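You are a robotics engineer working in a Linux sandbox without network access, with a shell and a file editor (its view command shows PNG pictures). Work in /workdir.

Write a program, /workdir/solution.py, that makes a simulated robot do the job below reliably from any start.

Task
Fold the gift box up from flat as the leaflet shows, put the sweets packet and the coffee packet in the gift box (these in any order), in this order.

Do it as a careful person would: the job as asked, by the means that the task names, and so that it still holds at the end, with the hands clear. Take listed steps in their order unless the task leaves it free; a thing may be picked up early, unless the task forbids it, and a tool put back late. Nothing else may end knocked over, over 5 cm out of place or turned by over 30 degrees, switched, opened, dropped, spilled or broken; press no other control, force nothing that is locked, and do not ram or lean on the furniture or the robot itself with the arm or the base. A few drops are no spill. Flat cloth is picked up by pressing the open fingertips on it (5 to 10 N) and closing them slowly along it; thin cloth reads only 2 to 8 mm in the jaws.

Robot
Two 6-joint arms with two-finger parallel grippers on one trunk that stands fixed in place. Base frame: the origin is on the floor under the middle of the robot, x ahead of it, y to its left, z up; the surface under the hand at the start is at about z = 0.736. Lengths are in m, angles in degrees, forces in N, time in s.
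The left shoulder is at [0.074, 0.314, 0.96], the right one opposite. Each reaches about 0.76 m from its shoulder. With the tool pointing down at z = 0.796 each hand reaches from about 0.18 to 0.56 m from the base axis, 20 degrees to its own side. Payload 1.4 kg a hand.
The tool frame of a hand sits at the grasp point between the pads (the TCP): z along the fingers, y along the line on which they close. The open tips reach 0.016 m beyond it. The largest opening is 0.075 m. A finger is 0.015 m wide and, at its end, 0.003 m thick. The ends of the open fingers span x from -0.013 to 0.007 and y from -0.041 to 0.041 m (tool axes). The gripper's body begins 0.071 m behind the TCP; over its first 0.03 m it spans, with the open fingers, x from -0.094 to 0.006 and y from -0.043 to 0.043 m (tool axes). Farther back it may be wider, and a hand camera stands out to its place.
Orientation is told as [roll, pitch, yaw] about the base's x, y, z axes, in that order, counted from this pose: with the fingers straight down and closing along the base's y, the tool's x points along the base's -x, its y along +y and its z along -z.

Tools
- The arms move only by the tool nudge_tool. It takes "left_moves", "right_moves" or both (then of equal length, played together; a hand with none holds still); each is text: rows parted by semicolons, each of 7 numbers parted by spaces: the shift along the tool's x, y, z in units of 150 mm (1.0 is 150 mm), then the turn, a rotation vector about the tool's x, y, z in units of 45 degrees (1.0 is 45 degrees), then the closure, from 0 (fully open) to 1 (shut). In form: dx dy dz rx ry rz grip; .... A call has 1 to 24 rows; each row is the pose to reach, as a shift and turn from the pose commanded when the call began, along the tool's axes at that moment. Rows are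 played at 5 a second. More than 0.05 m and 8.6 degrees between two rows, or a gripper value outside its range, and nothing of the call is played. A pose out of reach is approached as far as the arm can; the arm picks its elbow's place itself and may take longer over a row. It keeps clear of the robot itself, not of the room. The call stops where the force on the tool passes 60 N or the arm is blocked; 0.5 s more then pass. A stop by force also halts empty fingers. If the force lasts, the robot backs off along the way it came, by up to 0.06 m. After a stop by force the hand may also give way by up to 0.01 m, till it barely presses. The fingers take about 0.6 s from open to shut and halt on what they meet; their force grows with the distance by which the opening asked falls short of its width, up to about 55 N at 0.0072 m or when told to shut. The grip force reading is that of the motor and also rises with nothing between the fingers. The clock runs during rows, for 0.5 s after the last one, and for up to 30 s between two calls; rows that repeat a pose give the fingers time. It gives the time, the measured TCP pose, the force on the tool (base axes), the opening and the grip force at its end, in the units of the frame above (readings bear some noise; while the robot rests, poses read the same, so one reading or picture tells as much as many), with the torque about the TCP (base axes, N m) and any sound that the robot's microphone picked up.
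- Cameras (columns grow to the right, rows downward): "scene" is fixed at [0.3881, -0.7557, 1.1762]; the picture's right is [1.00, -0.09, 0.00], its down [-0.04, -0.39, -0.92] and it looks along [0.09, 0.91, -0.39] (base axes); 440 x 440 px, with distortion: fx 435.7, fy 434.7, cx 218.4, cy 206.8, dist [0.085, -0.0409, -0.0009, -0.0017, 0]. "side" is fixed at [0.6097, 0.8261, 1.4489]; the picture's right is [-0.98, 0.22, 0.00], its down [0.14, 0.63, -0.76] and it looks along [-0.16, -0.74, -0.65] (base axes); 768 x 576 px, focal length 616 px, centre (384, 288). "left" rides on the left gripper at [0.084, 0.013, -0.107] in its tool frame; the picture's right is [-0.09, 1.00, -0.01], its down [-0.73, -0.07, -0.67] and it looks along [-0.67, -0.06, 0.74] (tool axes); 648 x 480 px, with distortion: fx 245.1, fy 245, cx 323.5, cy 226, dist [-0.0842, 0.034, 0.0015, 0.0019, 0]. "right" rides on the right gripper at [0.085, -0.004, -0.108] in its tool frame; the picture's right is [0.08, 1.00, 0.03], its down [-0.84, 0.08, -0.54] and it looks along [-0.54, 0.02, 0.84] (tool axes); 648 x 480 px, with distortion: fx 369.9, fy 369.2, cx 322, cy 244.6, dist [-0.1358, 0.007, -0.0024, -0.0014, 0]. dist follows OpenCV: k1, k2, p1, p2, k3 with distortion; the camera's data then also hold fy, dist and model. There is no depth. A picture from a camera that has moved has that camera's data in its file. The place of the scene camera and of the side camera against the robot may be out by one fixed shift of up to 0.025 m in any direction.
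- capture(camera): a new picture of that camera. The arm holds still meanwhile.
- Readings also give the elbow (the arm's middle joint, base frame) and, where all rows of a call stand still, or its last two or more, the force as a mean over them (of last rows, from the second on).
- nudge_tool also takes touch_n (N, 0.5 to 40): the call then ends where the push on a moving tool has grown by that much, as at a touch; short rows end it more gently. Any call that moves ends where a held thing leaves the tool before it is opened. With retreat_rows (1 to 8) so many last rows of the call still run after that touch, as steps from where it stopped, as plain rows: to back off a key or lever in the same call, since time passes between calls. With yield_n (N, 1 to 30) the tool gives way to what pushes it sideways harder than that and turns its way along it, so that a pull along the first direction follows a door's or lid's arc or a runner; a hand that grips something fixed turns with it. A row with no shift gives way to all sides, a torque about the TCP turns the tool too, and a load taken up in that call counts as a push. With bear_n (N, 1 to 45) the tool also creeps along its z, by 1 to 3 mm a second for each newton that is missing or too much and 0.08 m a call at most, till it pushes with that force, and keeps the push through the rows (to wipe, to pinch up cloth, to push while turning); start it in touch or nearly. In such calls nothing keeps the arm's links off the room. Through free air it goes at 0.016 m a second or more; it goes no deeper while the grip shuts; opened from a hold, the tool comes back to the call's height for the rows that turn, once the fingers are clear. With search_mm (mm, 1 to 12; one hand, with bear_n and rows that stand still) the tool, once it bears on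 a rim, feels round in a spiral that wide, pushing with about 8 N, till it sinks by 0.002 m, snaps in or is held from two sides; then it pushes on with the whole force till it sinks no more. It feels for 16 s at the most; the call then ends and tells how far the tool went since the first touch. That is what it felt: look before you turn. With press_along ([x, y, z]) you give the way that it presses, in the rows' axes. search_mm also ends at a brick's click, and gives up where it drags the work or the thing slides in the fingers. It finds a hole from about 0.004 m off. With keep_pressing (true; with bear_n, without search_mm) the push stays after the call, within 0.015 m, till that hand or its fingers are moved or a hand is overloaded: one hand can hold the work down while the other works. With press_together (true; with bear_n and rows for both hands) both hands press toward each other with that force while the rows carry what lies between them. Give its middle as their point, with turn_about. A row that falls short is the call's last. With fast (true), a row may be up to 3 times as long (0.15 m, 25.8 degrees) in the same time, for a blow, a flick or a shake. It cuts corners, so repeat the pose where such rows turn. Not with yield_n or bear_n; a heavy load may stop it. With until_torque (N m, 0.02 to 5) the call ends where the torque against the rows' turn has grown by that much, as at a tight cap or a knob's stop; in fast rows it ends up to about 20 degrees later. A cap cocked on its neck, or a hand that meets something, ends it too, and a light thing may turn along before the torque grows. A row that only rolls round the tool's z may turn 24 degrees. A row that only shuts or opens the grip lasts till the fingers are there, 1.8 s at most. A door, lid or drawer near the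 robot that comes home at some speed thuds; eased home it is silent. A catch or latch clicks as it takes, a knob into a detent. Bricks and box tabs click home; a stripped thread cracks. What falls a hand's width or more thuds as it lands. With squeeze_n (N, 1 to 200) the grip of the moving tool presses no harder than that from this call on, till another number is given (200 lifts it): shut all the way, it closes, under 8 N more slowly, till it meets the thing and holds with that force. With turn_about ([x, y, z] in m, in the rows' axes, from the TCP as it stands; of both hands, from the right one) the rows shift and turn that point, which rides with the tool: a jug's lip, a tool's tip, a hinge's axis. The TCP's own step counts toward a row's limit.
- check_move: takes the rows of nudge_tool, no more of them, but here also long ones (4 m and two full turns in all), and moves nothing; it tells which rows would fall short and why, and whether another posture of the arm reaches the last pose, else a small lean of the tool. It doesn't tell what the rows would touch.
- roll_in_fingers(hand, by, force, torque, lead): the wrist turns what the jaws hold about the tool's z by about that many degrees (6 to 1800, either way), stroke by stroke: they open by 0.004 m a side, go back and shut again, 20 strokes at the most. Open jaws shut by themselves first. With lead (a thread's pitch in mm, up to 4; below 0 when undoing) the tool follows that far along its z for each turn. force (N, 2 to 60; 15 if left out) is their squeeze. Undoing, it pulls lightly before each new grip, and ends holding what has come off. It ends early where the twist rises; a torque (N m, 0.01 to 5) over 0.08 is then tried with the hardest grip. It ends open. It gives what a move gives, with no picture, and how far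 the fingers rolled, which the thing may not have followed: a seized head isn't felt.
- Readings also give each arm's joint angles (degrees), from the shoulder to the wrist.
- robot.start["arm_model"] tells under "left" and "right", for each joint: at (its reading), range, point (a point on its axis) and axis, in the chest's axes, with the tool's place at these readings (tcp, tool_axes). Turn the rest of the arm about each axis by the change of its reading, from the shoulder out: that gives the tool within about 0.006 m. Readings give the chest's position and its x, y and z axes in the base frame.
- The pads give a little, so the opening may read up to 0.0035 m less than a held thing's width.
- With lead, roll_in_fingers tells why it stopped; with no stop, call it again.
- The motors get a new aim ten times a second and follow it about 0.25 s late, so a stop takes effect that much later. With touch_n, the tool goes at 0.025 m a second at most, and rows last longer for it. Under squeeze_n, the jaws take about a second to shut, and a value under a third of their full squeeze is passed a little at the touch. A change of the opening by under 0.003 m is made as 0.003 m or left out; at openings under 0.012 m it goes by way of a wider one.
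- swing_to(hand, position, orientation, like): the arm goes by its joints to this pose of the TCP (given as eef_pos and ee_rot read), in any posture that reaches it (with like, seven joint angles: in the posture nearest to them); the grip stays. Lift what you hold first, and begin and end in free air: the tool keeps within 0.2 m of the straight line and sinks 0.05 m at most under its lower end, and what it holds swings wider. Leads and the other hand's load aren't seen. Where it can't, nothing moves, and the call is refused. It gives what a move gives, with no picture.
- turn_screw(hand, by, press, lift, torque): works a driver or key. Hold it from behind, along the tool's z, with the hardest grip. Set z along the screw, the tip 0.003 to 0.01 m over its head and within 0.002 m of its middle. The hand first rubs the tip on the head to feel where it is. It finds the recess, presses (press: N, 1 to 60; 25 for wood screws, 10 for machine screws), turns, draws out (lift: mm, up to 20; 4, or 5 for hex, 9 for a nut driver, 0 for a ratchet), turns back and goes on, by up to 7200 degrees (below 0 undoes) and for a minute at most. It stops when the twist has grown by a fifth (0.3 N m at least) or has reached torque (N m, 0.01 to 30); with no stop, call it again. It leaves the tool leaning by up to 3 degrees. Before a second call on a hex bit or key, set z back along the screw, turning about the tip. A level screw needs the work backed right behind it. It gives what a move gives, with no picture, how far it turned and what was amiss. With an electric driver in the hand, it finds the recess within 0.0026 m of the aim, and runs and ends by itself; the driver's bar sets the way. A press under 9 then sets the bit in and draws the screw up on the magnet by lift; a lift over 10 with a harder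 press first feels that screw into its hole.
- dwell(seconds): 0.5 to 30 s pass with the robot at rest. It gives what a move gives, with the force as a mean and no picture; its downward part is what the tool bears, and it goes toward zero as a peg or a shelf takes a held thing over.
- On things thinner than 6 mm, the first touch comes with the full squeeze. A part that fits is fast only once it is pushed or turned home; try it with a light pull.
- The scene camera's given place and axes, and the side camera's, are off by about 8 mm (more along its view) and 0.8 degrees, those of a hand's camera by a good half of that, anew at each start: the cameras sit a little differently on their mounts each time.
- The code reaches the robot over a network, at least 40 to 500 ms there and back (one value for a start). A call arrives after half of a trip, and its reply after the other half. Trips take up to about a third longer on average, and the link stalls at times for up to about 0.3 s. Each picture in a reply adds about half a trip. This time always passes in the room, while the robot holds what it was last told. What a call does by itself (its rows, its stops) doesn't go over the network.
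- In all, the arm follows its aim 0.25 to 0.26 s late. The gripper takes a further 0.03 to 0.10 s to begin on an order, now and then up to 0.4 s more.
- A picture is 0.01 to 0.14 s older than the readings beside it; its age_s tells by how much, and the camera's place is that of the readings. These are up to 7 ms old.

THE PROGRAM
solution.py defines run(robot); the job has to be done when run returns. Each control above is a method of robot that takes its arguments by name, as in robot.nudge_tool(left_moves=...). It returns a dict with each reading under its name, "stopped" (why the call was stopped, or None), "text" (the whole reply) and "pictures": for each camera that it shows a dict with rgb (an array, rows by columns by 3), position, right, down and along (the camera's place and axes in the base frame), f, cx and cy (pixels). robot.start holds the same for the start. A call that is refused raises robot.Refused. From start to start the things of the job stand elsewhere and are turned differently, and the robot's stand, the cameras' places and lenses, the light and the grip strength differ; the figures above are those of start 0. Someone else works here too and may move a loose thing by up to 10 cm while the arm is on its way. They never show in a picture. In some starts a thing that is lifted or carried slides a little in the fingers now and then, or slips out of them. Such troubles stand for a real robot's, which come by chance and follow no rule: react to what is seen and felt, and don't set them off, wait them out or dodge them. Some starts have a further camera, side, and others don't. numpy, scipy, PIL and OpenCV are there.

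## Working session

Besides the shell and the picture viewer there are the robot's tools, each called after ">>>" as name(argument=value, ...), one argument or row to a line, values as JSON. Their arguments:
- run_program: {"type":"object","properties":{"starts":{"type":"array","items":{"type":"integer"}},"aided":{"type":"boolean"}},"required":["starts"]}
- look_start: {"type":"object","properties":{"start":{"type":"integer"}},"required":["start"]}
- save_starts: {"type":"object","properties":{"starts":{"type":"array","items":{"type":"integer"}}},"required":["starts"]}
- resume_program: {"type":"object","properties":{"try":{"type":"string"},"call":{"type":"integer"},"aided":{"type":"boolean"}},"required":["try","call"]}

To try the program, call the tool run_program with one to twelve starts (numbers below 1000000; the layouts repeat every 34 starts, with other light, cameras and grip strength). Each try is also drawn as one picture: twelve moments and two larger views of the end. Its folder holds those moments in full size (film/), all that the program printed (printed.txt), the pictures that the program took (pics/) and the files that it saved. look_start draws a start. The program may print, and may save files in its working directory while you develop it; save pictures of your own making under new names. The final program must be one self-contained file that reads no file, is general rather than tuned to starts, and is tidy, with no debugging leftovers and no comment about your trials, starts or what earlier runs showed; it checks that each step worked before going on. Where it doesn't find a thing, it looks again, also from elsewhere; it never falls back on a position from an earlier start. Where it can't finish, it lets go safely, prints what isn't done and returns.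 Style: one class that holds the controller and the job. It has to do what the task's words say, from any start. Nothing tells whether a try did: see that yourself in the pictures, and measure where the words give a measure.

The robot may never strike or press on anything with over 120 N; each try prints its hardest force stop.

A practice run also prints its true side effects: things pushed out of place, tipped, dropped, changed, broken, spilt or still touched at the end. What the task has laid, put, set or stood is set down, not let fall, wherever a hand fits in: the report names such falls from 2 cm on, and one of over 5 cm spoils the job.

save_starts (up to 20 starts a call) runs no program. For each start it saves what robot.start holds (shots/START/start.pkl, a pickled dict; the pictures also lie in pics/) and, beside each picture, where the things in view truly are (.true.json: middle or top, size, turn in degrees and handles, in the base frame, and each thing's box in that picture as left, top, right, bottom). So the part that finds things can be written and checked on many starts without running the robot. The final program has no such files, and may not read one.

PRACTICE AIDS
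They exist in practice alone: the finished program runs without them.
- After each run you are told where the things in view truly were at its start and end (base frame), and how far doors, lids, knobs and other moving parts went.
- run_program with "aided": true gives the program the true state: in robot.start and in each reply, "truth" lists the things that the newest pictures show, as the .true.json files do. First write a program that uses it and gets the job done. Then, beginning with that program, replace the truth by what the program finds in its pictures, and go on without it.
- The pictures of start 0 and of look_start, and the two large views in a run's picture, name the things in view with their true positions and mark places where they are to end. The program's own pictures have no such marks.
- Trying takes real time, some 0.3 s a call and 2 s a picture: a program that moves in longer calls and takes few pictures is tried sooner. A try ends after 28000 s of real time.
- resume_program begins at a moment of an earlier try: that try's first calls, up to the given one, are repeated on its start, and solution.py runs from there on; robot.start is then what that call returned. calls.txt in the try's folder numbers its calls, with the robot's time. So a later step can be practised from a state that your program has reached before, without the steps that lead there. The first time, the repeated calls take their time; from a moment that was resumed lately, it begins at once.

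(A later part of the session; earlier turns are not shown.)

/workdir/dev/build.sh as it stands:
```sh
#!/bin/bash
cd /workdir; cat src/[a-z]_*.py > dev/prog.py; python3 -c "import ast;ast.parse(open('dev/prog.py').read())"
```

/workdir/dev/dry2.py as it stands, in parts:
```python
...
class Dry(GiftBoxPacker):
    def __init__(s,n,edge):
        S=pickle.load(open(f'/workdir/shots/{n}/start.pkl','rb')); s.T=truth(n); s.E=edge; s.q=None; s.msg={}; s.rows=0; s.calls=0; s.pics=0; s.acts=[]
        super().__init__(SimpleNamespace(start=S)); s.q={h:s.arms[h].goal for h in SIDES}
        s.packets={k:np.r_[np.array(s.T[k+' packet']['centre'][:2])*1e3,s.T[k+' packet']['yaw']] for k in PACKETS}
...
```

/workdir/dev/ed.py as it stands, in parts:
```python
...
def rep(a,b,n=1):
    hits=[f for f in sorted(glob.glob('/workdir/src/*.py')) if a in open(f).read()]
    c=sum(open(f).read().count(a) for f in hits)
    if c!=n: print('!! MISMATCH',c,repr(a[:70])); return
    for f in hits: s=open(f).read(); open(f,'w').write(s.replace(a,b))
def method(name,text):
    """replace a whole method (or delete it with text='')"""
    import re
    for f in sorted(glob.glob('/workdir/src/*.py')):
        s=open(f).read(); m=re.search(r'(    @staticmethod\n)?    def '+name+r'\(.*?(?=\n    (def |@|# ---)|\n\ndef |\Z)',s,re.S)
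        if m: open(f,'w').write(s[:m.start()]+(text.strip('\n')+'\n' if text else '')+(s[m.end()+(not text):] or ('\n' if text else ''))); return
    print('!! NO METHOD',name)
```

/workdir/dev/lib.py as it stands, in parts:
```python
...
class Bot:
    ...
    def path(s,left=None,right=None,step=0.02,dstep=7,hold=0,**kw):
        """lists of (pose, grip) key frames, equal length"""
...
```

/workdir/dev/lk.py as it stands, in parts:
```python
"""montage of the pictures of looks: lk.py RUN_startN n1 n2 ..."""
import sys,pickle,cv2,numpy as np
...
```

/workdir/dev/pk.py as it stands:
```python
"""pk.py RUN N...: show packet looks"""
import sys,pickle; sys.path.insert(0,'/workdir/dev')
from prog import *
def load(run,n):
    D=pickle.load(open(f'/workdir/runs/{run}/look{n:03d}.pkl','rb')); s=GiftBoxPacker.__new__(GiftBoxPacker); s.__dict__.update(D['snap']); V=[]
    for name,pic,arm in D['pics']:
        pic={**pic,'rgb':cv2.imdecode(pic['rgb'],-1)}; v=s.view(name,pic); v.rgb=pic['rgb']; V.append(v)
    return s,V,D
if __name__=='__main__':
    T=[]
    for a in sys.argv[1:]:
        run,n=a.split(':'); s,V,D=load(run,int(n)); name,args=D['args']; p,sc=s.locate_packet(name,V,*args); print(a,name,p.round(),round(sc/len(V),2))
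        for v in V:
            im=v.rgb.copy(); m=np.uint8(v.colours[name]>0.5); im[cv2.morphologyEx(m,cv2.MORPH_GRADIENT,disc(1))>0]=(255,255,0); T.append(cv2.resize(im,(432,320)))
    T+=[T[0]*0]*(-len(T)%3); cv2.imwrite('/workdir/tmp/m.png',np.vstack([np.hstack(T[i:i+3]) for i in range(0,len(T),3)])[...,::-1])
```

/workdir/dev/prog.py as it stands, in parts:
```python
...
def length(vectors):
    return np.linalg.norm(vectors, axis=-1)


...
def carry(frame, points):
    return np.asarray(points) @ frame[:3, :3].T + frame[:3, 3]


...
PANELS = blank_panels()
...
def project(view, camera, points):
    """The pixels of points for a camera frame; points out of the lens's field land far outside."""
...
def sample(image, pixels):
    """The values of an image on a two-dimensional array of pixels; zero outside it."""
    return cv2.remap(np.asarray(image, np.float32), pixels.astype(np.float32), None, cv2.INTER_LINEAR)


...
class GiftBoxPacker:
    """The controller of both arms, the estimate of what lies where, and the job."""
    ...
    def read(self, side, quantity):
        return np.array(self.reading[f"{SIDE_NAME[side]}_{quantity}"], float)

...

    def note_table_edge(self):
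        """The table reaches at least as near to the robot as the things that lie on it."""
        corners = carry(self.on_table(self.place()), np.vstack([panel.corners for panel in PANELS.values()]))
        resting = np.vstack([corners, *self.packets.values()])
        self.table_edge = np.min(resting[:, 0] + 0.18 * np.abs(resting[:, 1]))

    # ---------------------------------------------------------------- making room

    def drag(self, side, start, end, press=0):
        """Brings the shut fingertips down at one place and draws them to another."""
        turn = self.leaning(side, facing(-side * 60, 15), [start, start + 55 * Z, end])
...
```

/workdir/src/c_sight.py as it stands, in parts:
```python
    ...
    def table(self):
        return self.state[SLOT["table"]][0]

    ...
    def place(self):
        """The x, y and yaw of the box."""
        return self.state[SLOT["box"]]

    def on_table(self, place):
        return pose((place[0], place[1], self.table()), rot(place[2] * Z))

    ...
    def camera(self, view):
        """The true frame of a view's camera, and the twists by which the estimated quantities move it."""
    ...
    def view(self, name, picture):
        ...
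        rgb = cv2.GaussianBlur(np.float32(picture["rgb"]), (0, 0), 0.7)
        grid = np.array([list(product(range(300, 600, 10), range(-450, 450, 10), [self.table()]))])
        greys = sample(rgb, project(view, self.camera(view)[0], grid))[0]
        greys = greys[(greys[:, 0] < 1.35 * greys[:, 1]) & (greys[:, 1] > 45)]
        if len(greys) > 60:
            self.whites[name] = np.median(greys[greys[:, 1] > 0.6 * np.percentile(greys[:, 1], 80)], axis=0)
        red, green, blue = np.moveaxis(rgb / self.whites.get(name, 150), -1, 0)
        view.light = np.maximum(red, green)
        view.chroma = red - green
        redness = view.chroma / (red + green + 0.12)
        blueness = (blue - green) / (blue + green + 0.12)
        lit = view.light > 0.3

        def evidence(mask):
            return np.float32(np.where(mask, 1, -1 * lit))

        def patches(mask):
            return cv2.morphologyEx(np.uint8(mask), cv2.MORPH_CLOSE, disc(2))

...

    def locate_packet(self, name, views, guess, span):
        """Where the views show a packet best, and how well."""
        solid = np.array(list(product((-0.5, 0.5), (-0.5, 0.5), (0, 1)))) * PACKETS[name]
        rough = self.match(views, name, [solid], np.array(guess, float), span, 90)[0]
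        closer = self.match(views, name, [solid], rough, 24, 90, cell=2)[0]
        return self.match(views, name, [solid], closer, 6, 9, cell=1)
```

View /workdir/tmp/m.png

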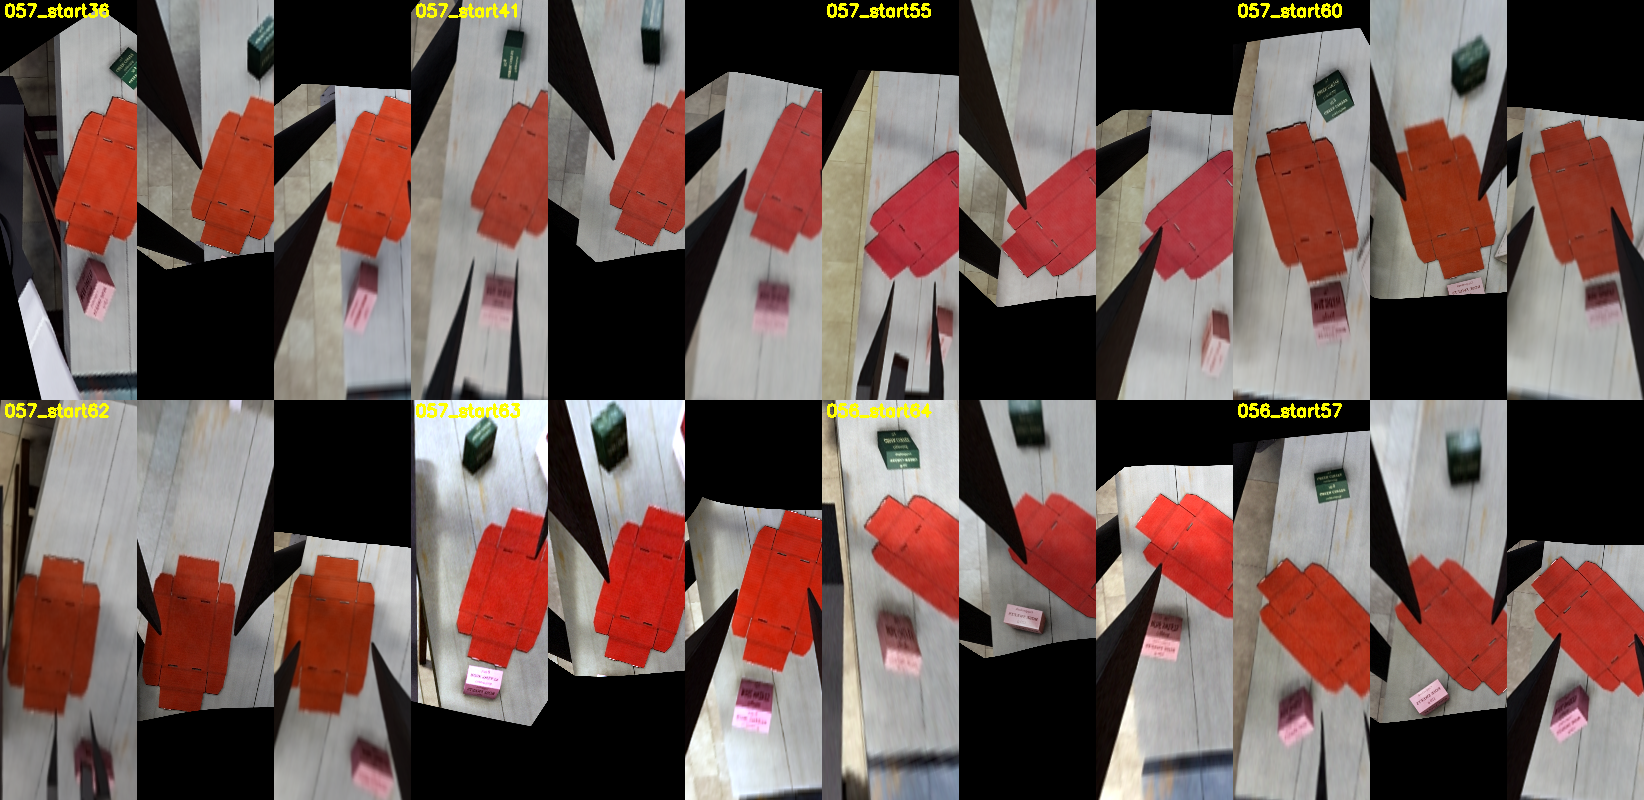

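```bash
cd /workdir && cat dev/ed.py; cat > tmp/e.py <<'EOF'
import sys; sys.path.insert(0,'/workdir/dev')
from ed import *
rep('''        view.chroma = red - green
''','''        view.chroma = red - green
        view.tone = np.log(np.dstack([green + 0.15, ((red + 0.15) / (blue + 0.15)) ** 3]))
''')
rep('''    def locate_packet(self, name, views, guess, span):''','''    def locate_table_edge(self, farthest):
        """The line across which the colours of the table's plane change most: its x ahead of the robot, its slope."""
        xs, ys = np.meshgrid(np.arange(120, farthest + 15, 2), np.arange(-500, 500, 8))
        lines = []
        for slope in np.arange(-0.22, 0.22, 0.01):
            grid = np.dstack([xs + slope * ys, ys, np.full(xs.shape, self.table())])
            scores = 0
            for view in self.views:
                pixels = project(view, self.camera(view)[0], grid)
                tone = cv2.medianBlur(sample(view.tone[..., (0, 1, 1)], pixels), 5)
                bare, dark = sample(view.colours["box"] < 0, pixels), sample(view.colours["box"] == 0, pixels)
                step = np.clip(length(tone[:, 4:] - tone[:, :-4]) - 0.1, 0, 0.3)
                scores = scores + np.mean(step * bare[:, 4:] * (bare + dark)[:, :-4], axis=0)
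            scores = np.convolve(scores, np.ones(3) / 3, "same")
            lines.append((scores.max(), xs[0, 2 + scores.argmax()], slope))
        return max(lines)

    def locate_packet(self, name, views, guess, span):''')
EOF
python3 tmp/e.py; dev/build.sh; cat > dev/edge.py <<'EOF'
import sys,glob,time; sys.path.insert(0,'/workdir/dev')
from pk import *
R=[]
def one(run,s,V):
    s.views=V; t=time.time(); sc,x0,k=s.locate_table_edge(420); t=time.time()-t
    s.views=[v for v in V if v.name!='side']; b=s.locate_table_edge(420)
    print(run,round(sc,2),x0,round(k,2),'| no side',np.round(b,2),f'{t:.1f}s')
    xs=np.arange(100,500,3.); ys=np.arange(-500,500,4.)
    grid=np.concatenate(np.meshgrid(xs,ys,s.table()),-1); v=V[0]
    im=np.uint8(np.clip(sample(v.rgb,project(v,s.camera(v)[0],grid))/s.whites[v.name]*170,0,255)).copy()
    for y in range(-500,500,60): cv2.circle(im,(int((b[1]+b[2]*y-100)/3),int((y+500)/4)),1,(0,0,255),-1)
    cv2.putText(im,run[-7:],(4,16),0,0.5,(255,255,0),2); R.append(im)
if sys.argv[1]=='shots':
    for n in range(34):
        st=pickle.load(open(f'/workdir/shots/{n}/start.pkl','rb')); s=GiftBoxPacker(SimpleNamespace(start=st)); V=[]
        for name in s.fixed_cameras:
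            v=s.view(name,st['pictures'][name]); v.rgb=st['pictures'][name]['rgb']; V.append(v)
        one(str(n),s,V)
else:
    for run in sys.argv[1:]: one(run,*load(run,5)[:2])
R+=[R[0]*0]*(-len(R)%12)
cv2.imwrite('/workdir/tmp/m.png',np.vstack([np.hstack(R[i:i+12]) for i in range(0,len(R),12)])[...,::-1])
EOF
python3 dev/edge.py 057_start36 057_start41 057_start55 057_start60 057_start62 057_start63 056_start64 056_start57 052_start0 052_start19 052_start31 052_start5 048_start24; cp tmp/m.png tmp/m2.png; python3 dev/edge.py shots | awk '{printf "%s:%s,%s,%s/%s %s %s %s; ", $1,$2,$3,$4,$8,$9,$10,$11}'; python3 -c "
import cv2,numpy as np
cv2.imwrite('/workdir/tmp/m.png',np.vstack([cv2.imread('/workdir/tmp/m2.png'),cv2.imread('/workdir/tmp/m.png')]))"
```

```text
import glob
def rep(a,b,n=1):
    hits=[f for f in sorted(glob.glob('/workdir/src/*.py')) if a in open(f).read()]
    c=sum(open(f).read().count(a) for f in hits)
    if c!=n: print('!! MISMATCH',c,repr(a[:70])); return
    for f in hits: s=open(f).read(); open(f,'w').write(s.replace(a,b))
def method(name,text):
    """replace a whole method (or delete it with text='')"""
    import re
    for f in sorted(glob.glob('/workdir/src/*.py')):
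        s=open(f).read(); m=re.search(r'(    @staticmethod\n)?    def '+name+r'\(.*?(?=\n    (def |@|# ---)|\n\ndef |\Z)',s,re.S)
        if m: open(f,'w').write(s[:m.start()]+(text.strip('\n')+'\n' if text else '')+(s[m.end()+(not text):] or ('\n' if text else ''))); return
    print('!! NO METHOD',name)
057_start36 0.58 344 0.03 | no side [4.40e-01 3.44e+02 3.00e-02] 0.6s
057_start41 0.35 240 -0.11 | no side [ 3.5e-01  2.4e+02 -1.1e-01] 0.4s
057_start55 0.46 290 -0.09 | no side [ 4.6e-01  2.9e+02 -9.0e-02] 0.4s
057_start60 0.56 168 -0.13 | no side [ 4.20e-01  1.68e+02 -1.30e-01] 0.6s
057_start62 0.43 204 -0.22 | no side [  0.3 158.    0. ] 0.6s
057_start63 0.35 190 0.17 | no side [3.5e-01 1.9e+02 1.7e-01] 0.4s
056_start64 0.51 240 0.09 | no side [4.6e-01 2.4e+02 9.0e-02] 0.6s
056_start57 0.36 234 -0.14 | no side [ 3.60e-01  2.34e+02 -1.40e-01] 0.4s
052_start0 0.69 346 -0.11 | no side [ 5.30e-01  3.46e+02 -1.10e-01] 0.6s
052_start19 0.59 318 0.0 | no side [  0.59 318.     0.  ] 0.4s
052_start31 0.29 246 0.02 | no side [2.90e-01 2.46e+02 2.00e-02] 0.4s
052_start5 0.52 258 0.17 | no side [5.20e-01 2.58e+02 1.70e-01] 0.4s
048_start24 0.34 164 -0.17 | no side [  0.28 164.    -0.17] 0.6s
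0:0.28,364,-0.1/[ 2.70e-01 3.48e+02 -1.00e-01]; 1:0.33,194,-0.2/[2.30e-01 1.56e+02 2.00e-02] 0.3s; 2:0.17,148,0.0/[8.0e-02 3.3e+02 6.0e-02] 0.3s; 3:0.37,318,-0.09/[ 2.50e-01 3.22e+02 -8.00e-02]; 4:0.44,164,0.0/[ 0.27 162. 0.; 5:0.38,264,0.17/[2.80e-01 2.66e+02 1.70e-01] 0.3s; 6:0.31,296,-0.13/[ 2.40e-01 3.26e+02 -1.30e-01]; 7:0.42,130,0.0/[ 3.0e-01 2.4e+02 -8.0e-02]; 8:0.26,354,0.14/[2.60e-01 3.54e+02 1.40e-01] 0.3s; 9:0.2,202,0.0/[1.80e-01 2.02e+02 0.00e+00] 0.3s; 10:0.31,216,-0.09/[ 2.00e-01 2.38e+02 -7.00e-02]; 11:0.41,178,0.1/[2.30e-01 1.68e+02 1.00e-02] 0.3s; 12:0.34,196,-0.13/[ 2.70e-01 1.96e+02 -1.20e-01]; 13:0.38,210,-0.17/[ 2.9e-01 2.2e+02 -1.7e-01]; 14:0.34,238,-0.16/[ 2.90e-01 2.38e+02 -1.60e-01]; 15:0.42,140,0.01/[2.30e-01 1.42e+02 1.00e-02] 0.3s; 16:0.3,248,0.04/[2.40e-01 2.48e+02 6.00e-02] 0.3s; 17:0.41,302,-0.22/[ 2.40e-01 2.92e+02 -2.10e-01]; 18:0.26,206,0.01/[ 1.90e-01 1.98e+02 -2.00e-02]; 19:0.38,308,0.0/[2.20e-01 2.86e+02 0.00e+00] 0.3s; 20:0.2,234,0.21/[ 1.40e-01 2.12e+02 -1.00e-02]; 21:0.28,270,-0.08/[ 2.30e-01 2.96e+02 -1.10e-01]; 22:0.37,196,0.2/[1.8e-01 2.2e+02 1.0e-02] 0.3s; 23:0.38,248,-0.14/[ 2.50e-01 2.52e+02 -1.30e-01]; 24:0.22,156,-0.01/[ 2.10e-01 1.56e+02 -1.00e-02]; 25:0.19,138,0.0/[1.10e-01 3.28e+02 0.00e+00] 0.3s; 26:0.34,142,-0.12/[ 2.40e-01 1.42e+02 -1.20e-01]; 27:0.42,266,-0.09/[ 3.00e-01 2.68e+02 -9.00e-02]; 28:0.17,142,0.0/[ 1.00e-01 1.54e+02 -1.40e-01]; 29:0.28,218,0.14/[2.6e-01 2.2e+02 1.4e-01] 0.3s; 30:0.47,236,0.09/[3.00e-01 2.34e+02 9.00e-02] 0.3s; 31:0.25,180,0.0/[ 1.70e-01 1.84e+02 -1.00e-02]; 32:0.32,214,-0.09/[ 3.00e-01 2.14e+02 -9.00e-02]; 33:0.29,180,-0.01/[ 2.8e-01 1.8e+02 -1.0e-02]; 
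```

View /workdir/tmp/m.png

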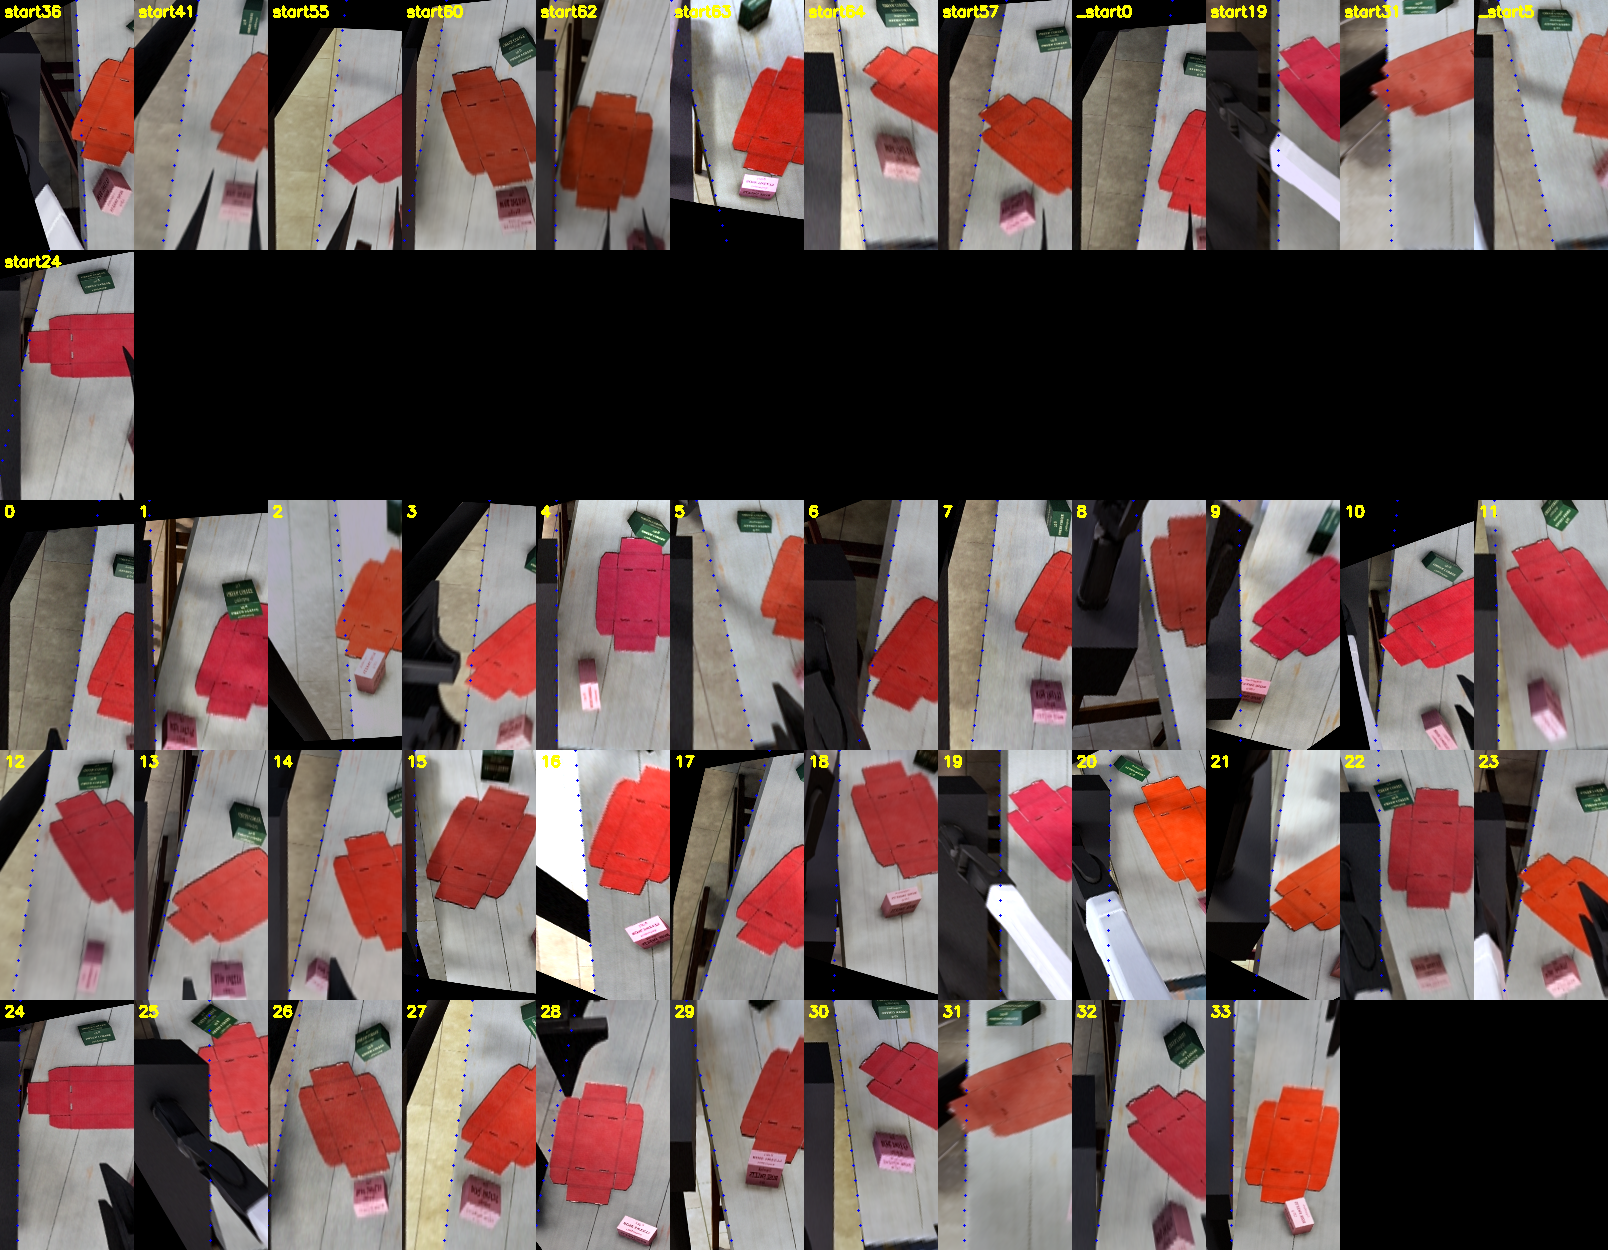

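```bash
cd /workdir && cat > tmp/e.py <<'EOF'
import sys; sys.path.insert(0,'/workdir/dev')
from ed import *
method('locate_table_edge','''
    def locate_table_edge(self, nearest, farthest):
        """Finds the line along the table across which its colour changes most: how clearly, its x, its slope."""
        xs, ys = np.meshgrid(np.arange(nearest - 4, farthest + 4, 2), np.arange(-500, 500, 8))
        lines = []
        for slope in np.arange(-0.22, 0.22, 0.01):
            grid, scores = np.dstack([xs + slope * ys, ys, np.full(xs.shape, self.table())]), 0
            for view in self.views:
                pixels = project(view, self.camera(view)[0], grid)
                tones = np.dstack([cv2.medianBlur(sample(tone, pixels), 5) for tone in view.tones])
                table, no_card = sample(view.colours["box"] < 0, pixels), sample(view.colours["box"] < 1, pixels)
                step = np.clip(length(tones[:, 4:] - tones[:, :-4]) - 0.1, 0, 0.3)
                scores = scores + np.mean(step * table[:, 4:] * no_card[:, :-4], axis=0)
            scores = np.convolve(scores, np.ones(3) / 3, "same")
            lines.append((scores.max(), xs[0, 2 + scores.argmax()], slope))
        return max(lines)
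''')
rep('''view.tone = np.log(np.dstack([green + 0.15, ((red + 0.15) / (blue + 0.15)) ** 3]))''','''view.tones = np.log(green + 0.15), 4.5 * np.log((red + 0.15) / (blue + 0.15))''')
method('note_table_edge','''
    def note_table_edge(self):
        """Where no edge shows, the table reaches about as near to the robot as the things that lie on it."""
        corners = carry(self.on_table(self.place()), np.vstack([panel.corners for panel in PANELS.values()]))
        resting = np.vstack([corners, *self.packets.values()])
        self.table_edge = np.min(resting[:, 0] + 0.18 * np.abs(resting[:, 1]))
        clearness, x, slope = self.locate_table_edge(230, max(250, self.table_edge + 80))
        if clearness > 0.17:
            self.table_edge = x + 60 * abs(slope) + 3
''')
EOF
python3 tmp/e.py; dev/build.sh; sed -i 's/locate_table_edge(420)/locate_table_edge(230,420)/g' dev/edge.py;  python3 dev/edge.py 057_start36 057_start41 057_start55 057_start60 057_start62 057_start63 056_start64 056_start57 052_start0 052_start19 052_start31 052_start5 048_start24 044_start4; grep -H "^edge" runs/05[267]*/log.txt | cut -c1-40 | tr '\n' ' '
```

```text
057_start36 0.59 344 0.03 | no side [4.40e-01 3.44e+02 3.00e-02] 0.2s
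057_start41 0.37 240 -0.11 | no side [ 3.7e-01  2.4e+02 -1.1e-01] 0.2s
057_start55 0.47 290 -0.09 | no side [ 4.7e-01  2.9e+02 -9.0e-02] 0.2s
057_start60 0.22 236 0.21 | no side [1.60e-01 2.36e+02 2.10e-01] 0.2s
057_start62 0.14 234 -0.07 | no side [ 1.20e-01  2.46e+02 -2.10e-01] 0.2s
057_start63 0.23 294 -0.22 | no side [ 2.30e-01  2.94e+02 -2.20e-01] 0.2s
056_start64 0.52 240 0.09 | no side [4.7e-01 2.4e+02 9.0e-02] 0.2s
056_start57 0.37 234 -0.14 | no side [ 3.70e-01  2.34e+02 -1.40e-01] 0.2s
052_start0 0.69 346 -0.11 | no side [ 5.40e-01  3.46e+02 -1.10e-01] 0.2s
052_start19 0.59 318 0.0 | no side [  0.59 318.     0.  ] 0.2s
052_start31 0.29 246 0.02 | no side [2.90e-01 2.46e+02 2.00e-02] 0.2s
052_start5 0.53 258 0.17 | no side [5.30e-01 2.58e+02 1.70e-01] 0.2s
048_start24 0.12 396 -0.07 | no side [ 1.10e-01  2.66e+02 -2.20e-01] 0.2s
044_start4 0.22 270 -0.04 | no side [ 1.7e-01  2.7e+02 -3.0e-02] 0.2s
runs/052_start0/log.txt:edge 395 offsets runs/052_start19/log.txt:edge 348 offset runs/052_start31/log.txt:edge 223 offset runs/052_start5/log.txt:edge 370 offsets runs/056_start55/log.txt:edge 299 offset runs/056_start57/log.txt:edge 227 offset runs/056_start60/log.txt:edge 233 offset runs/056_start62/log.txt:edge 203 offset runs/056_start63/log.txt:edge 297 offset runs/056_start64/log.txt:edge 312 offset runs/057_start36/log.txt:edge 313 offset runs/057_start41/log.txt:edge 332 offset runs/057_start55/log.txt:edge 299 offset runs/057_start60/log.txt:edge 233 offset runs/057_start62/log.txt:edge 203 offset runs/057_start63/log.txt:edge 297 offset 
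```

```bash
cd /workdir && python3 dev/sum.py 057 41 8 36 | cut -c1-170; python3 dev/sum.py 057 62 58 76 | cut -c1-170
```

```text
  8[landed] m[0,0,0] W[0,0] |r [-104,-46,-4] lag[11,6,6] F[2,1,30] w74
  9[sq] m[-3,-2,-1] |r [-97,-43,0] lag[6,1,1] F[0,0,22] w64
  10[roll] m[-4,-2,0] W[7,0] |r [-61,-42,-2] lag[1,-2,4] F[3,2,29] w46
look14 q0.93 [408,-73,24] W[5,0] err[2,4,1] z-1
== 11 raising the long walls
  12[near 213 False] m[0,0,0] |r [-39,-100,1] lag[-3,0,-1] F[2,1,-2] w75
  13[landed] m[0,0,0] |r [-101,-45,-4] lag[9,4,5] F[3,2,31] w74
  14[sq] m[-2,-1,0] |r [-96,-40,0] lag[6,-3,1] F[-2,0,21] w66
  15[roll] m[0,0,0] W[38,0] |r [-67,-41,0] lag[8,0,1] F[0,2,28] w54
look15 q0.94 [411,-72,25] W[13,0] err[2,4,1] z-1
== 16 raising the long walls
  17[near -12 False] m[0,0,0] W[16,0] |r [-43,-99,3] lag[-4,-2,-2] F[1,1,-2] w75
  18[down] m[7,4,1] |r [-84,-59,10] lag[-3,-2,-2] F[-5,-3,1] w62
  19[sq] m[4,3,1] W[15,0] |r [-100,-57,8] lag[-2,-4,-2] F[2,2,-2] w33
  20[up] m[24,9,0] W[13,0] |r [-70,-60,50] lag[-2,-1,-2] F[-5,-2,1] w0
  21[114] m[24,9,0] |r [-44,-61,36] lag[-4,-1,9] F[-9,-3,0] w0
PRINT Setback with raising the long walls: the wall has slipped out of the jaws
look16 q0.93 [437,-62,25] W[11,0] err[1,4,1] z-1
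find18 sweets [463,384,3] [0.52, 0.05] err[-7,13,5]
find20 coffee [457,-463,-84] [-0.12, 0.59] err[6,5,0]
== 22 raising the long walls
  23[dragged] m[-32,-8,0] |r [-44,7,5] lag[-20,-5,-2] F[6,1,6] w0
look21 q0.93 [404,-70,25] W[11,0] err[1,4,1] z-1
== 24 raising the long walls
  25[near 17 False] m[0,0,0] |r [-35,-103,-2] lag[1,1,2] F[-6,1,-2] w75
  26[down] m[5,3,1] |r [-88,-57,9] lag[0,-3,-1] F[-5,-2,2] w60
  27[sq] m[12,6,1] W[15,0] |r [-99,-61,12] lag[-6,-2,-6] F[3,1,-1] w21
  28[up] m[24,13,2] W[13,0] |r [-72,-57,52] lag[0,-3,-2] F[-5,-2,1] w0
  29[114] m[24,13,2] |r [-43,-61,37] lag[-3,-1,9] F[-9,-3,1] w0
PRINT Setback with raising the long walls: the wall has slipped out of the jaws
look22 q0.93 [431,-56,27] W[11,0] err[1,4,1] z-1
find24 sweets [463,385,0] [0.52, 0.04] err[-7,14,2]
find26 coffee [458,-464,-84] [-0.12, 0.58] err[7,4,0]
== 30 raising the long walls
  31[near 7 False] m[0,0,0] |l [24,96,2] lag[0,0,-2] F[-6,3,-2] w75
  32[down] m[3,1,-1] |l [-93,56,9] lag[1,5,-2] F[-4,5,3] w60
  33[sq] m[10,5,1] W[19,0] |l [-103,54,15] lag[-5,4,-9] F[-2,0,9] w24
  34[up] m[25,7,0] tilt3 W[58,3] |l [-69,53,54] lag[-7,4,-4] F[-1,1,-3] w6
  35[114] m[14,1,-1] W[111,1] |l [-38,55,48] lag[-10,1,-1] F[-6,3,5] w2
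  36[drawn] m[14,-5,0] W[86,0] |l [-60,54,54] lag[-8,6,-3] F[-6,2,1] w2
look27 q0.96 [415,68,-1] W[59,0] err[-2,6,1] z-2
  58[top] m[1,5,0] W[85,86] L[84,88|1,0,0] R[90,90|90,71,104] |r [-5,-111,30] lag[-3,-2,-3] F[1,0,-4] w12
  59[stroke] m[1,5,0] R[90,90|90,70,108] |r [-6,-110,23] lag[-2,-2,-16] F[0,0,21] w10
  60[top] m[1,5,1] R[90,90|90,70,109] |r [-7,-110,31] lag[-1,-4,-4] F[-1,0,-5] w13
  61[stroke] m[1,5,1] R[90,90|90,70,110] |r [-7,-111,27] lag[-1,-1,-20] F[0,0,23] w8
  62[top] m[1,5,1] R[90,90|90,71,104] |r [-6,-110,31] lag[-2,-3,-4] F[-2,-1,-5] w12
  63[stroke] m[1,5,1] R[90,90|90,70,108] |r [-6,-110,22] lag[-2,-2,-16] F[0,0,21] w10
look32 q0.94 [384,52,0] W[83,85] L[83,84] R[80,95|90,73,100] err[4,-1,0] z-1 TRUE W[85,86] L[84,88|1,0,0] R[90,90|90,70,108]
  64[press] m[0,-1,0] W[85,87] R[90,90|90,70,107] |r [2,-102,61] lag[-2,1,1] F[2,0,22] w11
look33 q0.94 [384,51,0] W[84,85] L[83,83] R[79,95|90,73,100] err[4,-1,0] z-1 TRUE W[85,86] L[84,88|1,0,0] R[90,90|90,70,107]
  65[narrow] m[0,0,0] R[90,90|90,71,106] |r [-5,-111,7] lag[-3,-3,5] F[6,6,-2] w14
  66[top] m[0,0,0] R[90,90|90,70,106] |r [-7,-110,34] lag[-1,-3,-7] F[-2,0,-4] w14
   !! heard: click, click
  67[stroke] m[0,0,0] W[88,87] R[90,90|90,82,98] |r [-6,-110,10] lag[-2,-2,-3] F[1,1,15] w10
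look34 q0.92 [385,51,0] W[86,86] L[83,82] R[80,95|90,73,100] err[5,-1,0] z-1 TRUE W[88,87] L[84,88|1,0,0] R[90,90|90,82,97]
== 68 locking the right end
  69[press] m[1,0,0] R[90,90|90,82,97] |r [1,-103,60] lag[-1,2,2] F[-2,-2,22] w11
look35 q0.93 [385,51,0] W[88,87] L[82,80] R[89,89|89,83,96] err[4,-1,0] z-1 TRUE W[88,87] L[84,88|1,0,0] R[90,90|90,82,97]
== 70 locking the left end
== 71 rolling the left end over
look36 q0.93 [385,0,0] W[88,87] L[81,78] R[89,89|89,83,96] err[4,-1,0] z-1 TRUE W[88,88] L[84,88|1,0,0] R[90,90|90,82,97]
look37 q0.95 [379,0,1] W[87,87] L[82,82] R[89,89|89,83,96] err[4,-1,0] z-1 TRUE W[88,88] L[84,88|1,0,0] R[90,90|90,82,97]
  72[pinched] m[4,0,0] W[88,88] L[84,88] |r [71,-57,35] lag[-3,-3,-1] F[9,4,1] w2
look38 q0.89 [394,-44,0] W[87,87] L[83,84] R[89,89|89,83,96] err[4,0,0] z-2 TRUE W[88,88] L[84,88] R[90,90|90,82,97]
  73[lift] m[-7,-12,1] tilt1 L[84,88|11,6,5] |l [19,206,23] lag[3,-1,5] F[5,3,-6] w0
  74[swung] m[-1,-4,1] tilt1 L[87,88|66,6,5] |l [32,137,84] lag[-3,-2,4] F[6,2,-3] w0
  75[back] m[-1,-4,1] tilt1 L[84,88|36,1,1] |l [23,160,18] lag[-1,0,-1] F[1,2,3] w0
  76[upright] m[-1,-6,1] tilt1 L[90,90|90,1,1] |l [25,102,44] lag[-3,4,0] F[-2,4,-3] w0
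```

```bash
cd /workdir && cat > tmp/e.py <<'EOF'
import sys; sys.path.insert(0,'/workdir/dev')
from ed import *
method('note_table_edge','''
    def note_table_edge(self):
        """Where no edge shows, the table reaches almost as near to the robot as the things that lie on it."""
        corners = carry(self.on_table(self.place()), np.vstack([panel.corners for panel in PANELS.values()]))
        resting = np.vstack([corners, *self.packets.values()])
        nearest = np.min(resting[:, 0] + 0.18 * np.abs(resting[:, 1]))
        clearness, x, slope = self.locate_table_edge(230, max(250, nearest + 80))
        self.table_edge = x + 60 * abs(slope) + 3 if clearness > 0.27 else nearest + 30
''')
EOF
python3 tmp/e.py; dev/build.sh; for f in runs/05[267]*/log.txt; do python3 - $f <<'EOF'
import sys,re
L=open(sys.argv[1]).read().split('\n')
for i,l in enumerate(L):
    if '[down]' in l:
        ls=[x for x in L[i:i+8] if re.search(r'\[(down|sq|up|114)\]',x)][:4]
        look=[x for x in L[:i] if x.startswith('look')][-1]
        g=lambda x:re.search(r'(m\[\S+\]).*?(W\[\S+\]).*\|(. \[\S+\]).* (w\d+)',x).groups()
        print(sys.argv[1][5:16],re.search(r'W\[\S+\]',look)[0],' | '.join(' '.join(g(x)) for x in ls[:2]),'|',g(ls[2])[0],g(ls[2])[1],g(ls[2])[3])
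EOF
done
```

```text
052_start0/ W[0,12] m[0,0,0] W[0,13] l [97,58,8] w61 | m[-1,0,-1] W[0,18] l [106,57,11] w29 | m[-32,-6,-1] W[1,39] w10
052_start0/ W[16,61] m[4,-2,-1] W[16,62] l [-84,59,10] w63 | m[11,-1,0] W[19,62] l [-94,58,12] w29 | m[39,-6,0] W[41,61] w10
052_start19 W[16,0] m[3,-2,1] W[17,0] r [-85,-54,10] w63 | m[1,-2,0] W[18,0] r [-103,-59,8] w33 | m[8,-5,-1] W[77,0] w3
052_start19 W[60,14] m[0,0,0] W[61,17] r [96,-57,8] w62 | m[3,-1,1] W[61,22] r [109,-59,14] w28 | m[0,-3,0] W[61,79] w2
052_start31 W[14,0] m[0,0,0] W[13,0] r [-97,-59,9] w62 | m[0,-3,0] W[17,0] r [-105,-57,9] w33 | m[-16,-23,1] W[50,3] w8
052_start31 W[60,23] m[0,0,0] W[61,24] r [91,-60,7] w64 | m[0,0,1] W[61,29] r [99,-59,12] w29 | m[-1,-3,1] W[61,79] w2
052_start5/ W[0,13] m[0,0,0] W[0,14] r [99,-58,8] w61 | m[2,0,0] W[0,18] r [106,-60,10] w32 | m[-3,-2,0] W[0,78] w2
052_start5/ W[14,61] m[0,0,0] W[14,62] r [-97,-60,7] w62 | m[9,1,0] W[22,61] r [-97,-57,15] w27 | m[10,1,0] W[76,61] w2
056_start57 W[17,0] m[0,0,0] W[17,0] r [-93,-58,11] w64 | m[8,-3,0] W[23,0] r [-100,-56,15] w29 | m[10,-8,0] W[76,0] w3
056_start57 W[60,13] m[0,0,0] W[61,13] r [97,-57,7] w61 | m[1,-1,1] W[61,16] r [105,-58,9] w29 | m[-33,-7,1] W[61,34] w12
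056_start60 W[12,0] m[0,0,0] W[14,0] l [-99,61,6] w61 | m[2,0,1] W[21,0] l [-103,57,13] w29 | m[3,-1,0] W[79,1] w2
056_start60 W[61,14] m[0,0,0] W[62,16] l [98,56,8] w63 | m[1,-1,0] W[62,23] l [105,57,13] w31 | m[2,0,1] W[62,80] w2
056_start62 W[-1,15] m[0,0,0] W[0,15] l [93,59,7] w63 | m[-2,0,0] W[0,18] l [105,58,10] w31 | m[-26,0,-1] W[0,51] w8
056_start62 W[16,62] m[0,0,0] W[16,62] r [-96,-60,8] w63 | m[8,2,-1] W[25,62] r [-98,-54,15] w28 | m[10,2,-1] W[76,62] w3
056_start63 W[0,15] m[0,0,0] W[0,17] r [96,-60,7] w62 | m[-2,0,0] W[0,24] r [100,-60,12] w28 | m[-12,-5,-1] W[0,77] w3
056_start63 W[17,60] m[6,1,1] W[20,61] r [-84,-57,9] w64 | m[24,0,-2] W[29,61] r [-87,-48,18] w23 | m[15,9,0] W[75,61] w2
056_start64 W[16,0] m[2,-2,0] W[16,0] r [-88,-56,9] w63 | m[10,-10,-2] W[19,0] r [-96,-51,10] w30 | m[8,-2,0] W[77,1] w3
056_start64 W[60,11] m[0,0,0] W[61,10] r [99,-57,8] w60 | m[-3,-3,1] W[61,15] r [111,-58,14] w23 | m[-43,-6,0] W[61,33] w8
057_start36 W[0,10] m[0,0,0] W[0,11] r [100,-56,8] w60 | m[-1,-2,0] W[0,16] r [109,-59,13] w28 | m[-33,-19,0] W[0,40] w8
057_start36 W[11,62] m[5,-2,-1] W[11,62] l [-90,58,9] w60 | m[24,-4,2] W[22,61] l [-95,48,20] w19 | m[40,-7,0] W[37,61] w8
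057_start41 W[13,0] m[7,4,1] W[16,0] r [-84,-59,10] w62 | m[4,3,1] W[15,0] r [-100,-57,8] w33 | m[24,9,0] W[13,0] w0
057_start41 W[11,0] m[5,3,1] W[13,0] r [-88,-57,9] w60 | m[12,6,1] W[15,0] r [-99,-61,12] w21 | m[24,13,2] W[13,0] w0
057_start41 W[11,0] m[3,1,-1] W[13,0] l [-93,56,9] w60 | m[10,5,1] W[19,0] l [-103,54,15] w24 | m[25,7,0] W[58,3] w6
057_start41 W[59,15] m[0,0,0] W[61,17] l [94,57,6] w63 | m[4,0,0] W[61,24] l [109,61,14] w24 | m[-11,6,0] W[61,69] w4
057_start55 W[14,0] m[0,0,0] W[13,0] l [-98,57,9] w62 | m[11,7,1] W[21,0] l [-100,51,15] w24 | m[14,11,0] W[64,2] w5
057_start55 W[61,13] m[0,0,0] W[62,13] l [97,59,8] w61 | m[-1,1,-1] W[61,18] l [106,57,12] w30 | m[-30,7,-1] W[61,51] w8
057_start60 W[11,0] m[0,0,0] W[12,0] l [-100,61,7] w60 | m[2,0,0] W[18,0] l [-103,59,12] w29 | m[5,-2,0] W[77,2] w2
057_start60 W[61,13] m[0,0,0] W[62,15] l [98,59,9] w62 | m[2,1,0] W[62,21] l [106,59,13] w29 | m[2,1,0] W[62,80] w2
057_start62 W[0,18] m[-1,-1,0] W[0,19] l [89,59,7] w64 | m[-3,-2,0] W[0,21] l [104,58,11] w31 | m[-14,0,-1] W[1,69] w5
057_start62 W[14,61] m[0,0,0] W[14,61] l [-92,59,8] w62 | m[4,-2,1] W[21,61] l [-99,55,13] w28 | m[20,-4,0] W[59,61] w6
057_start63 W[0,12] m[0,0,0] W[0,13] r [98,-58,7] w61 | m[-9,-3,-1] W[0,20] r [96,-62,12] w23 | m[-36,-10,-1] W[3,45] w8
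057_start63 W[21,60] m[4,1,1] W[22,61] r [-84,-58,10] w65 | m[30,3,-3] W[39,61] r [-79,-46,24] w16 | m[15,13,0] W[77,61] w2
```

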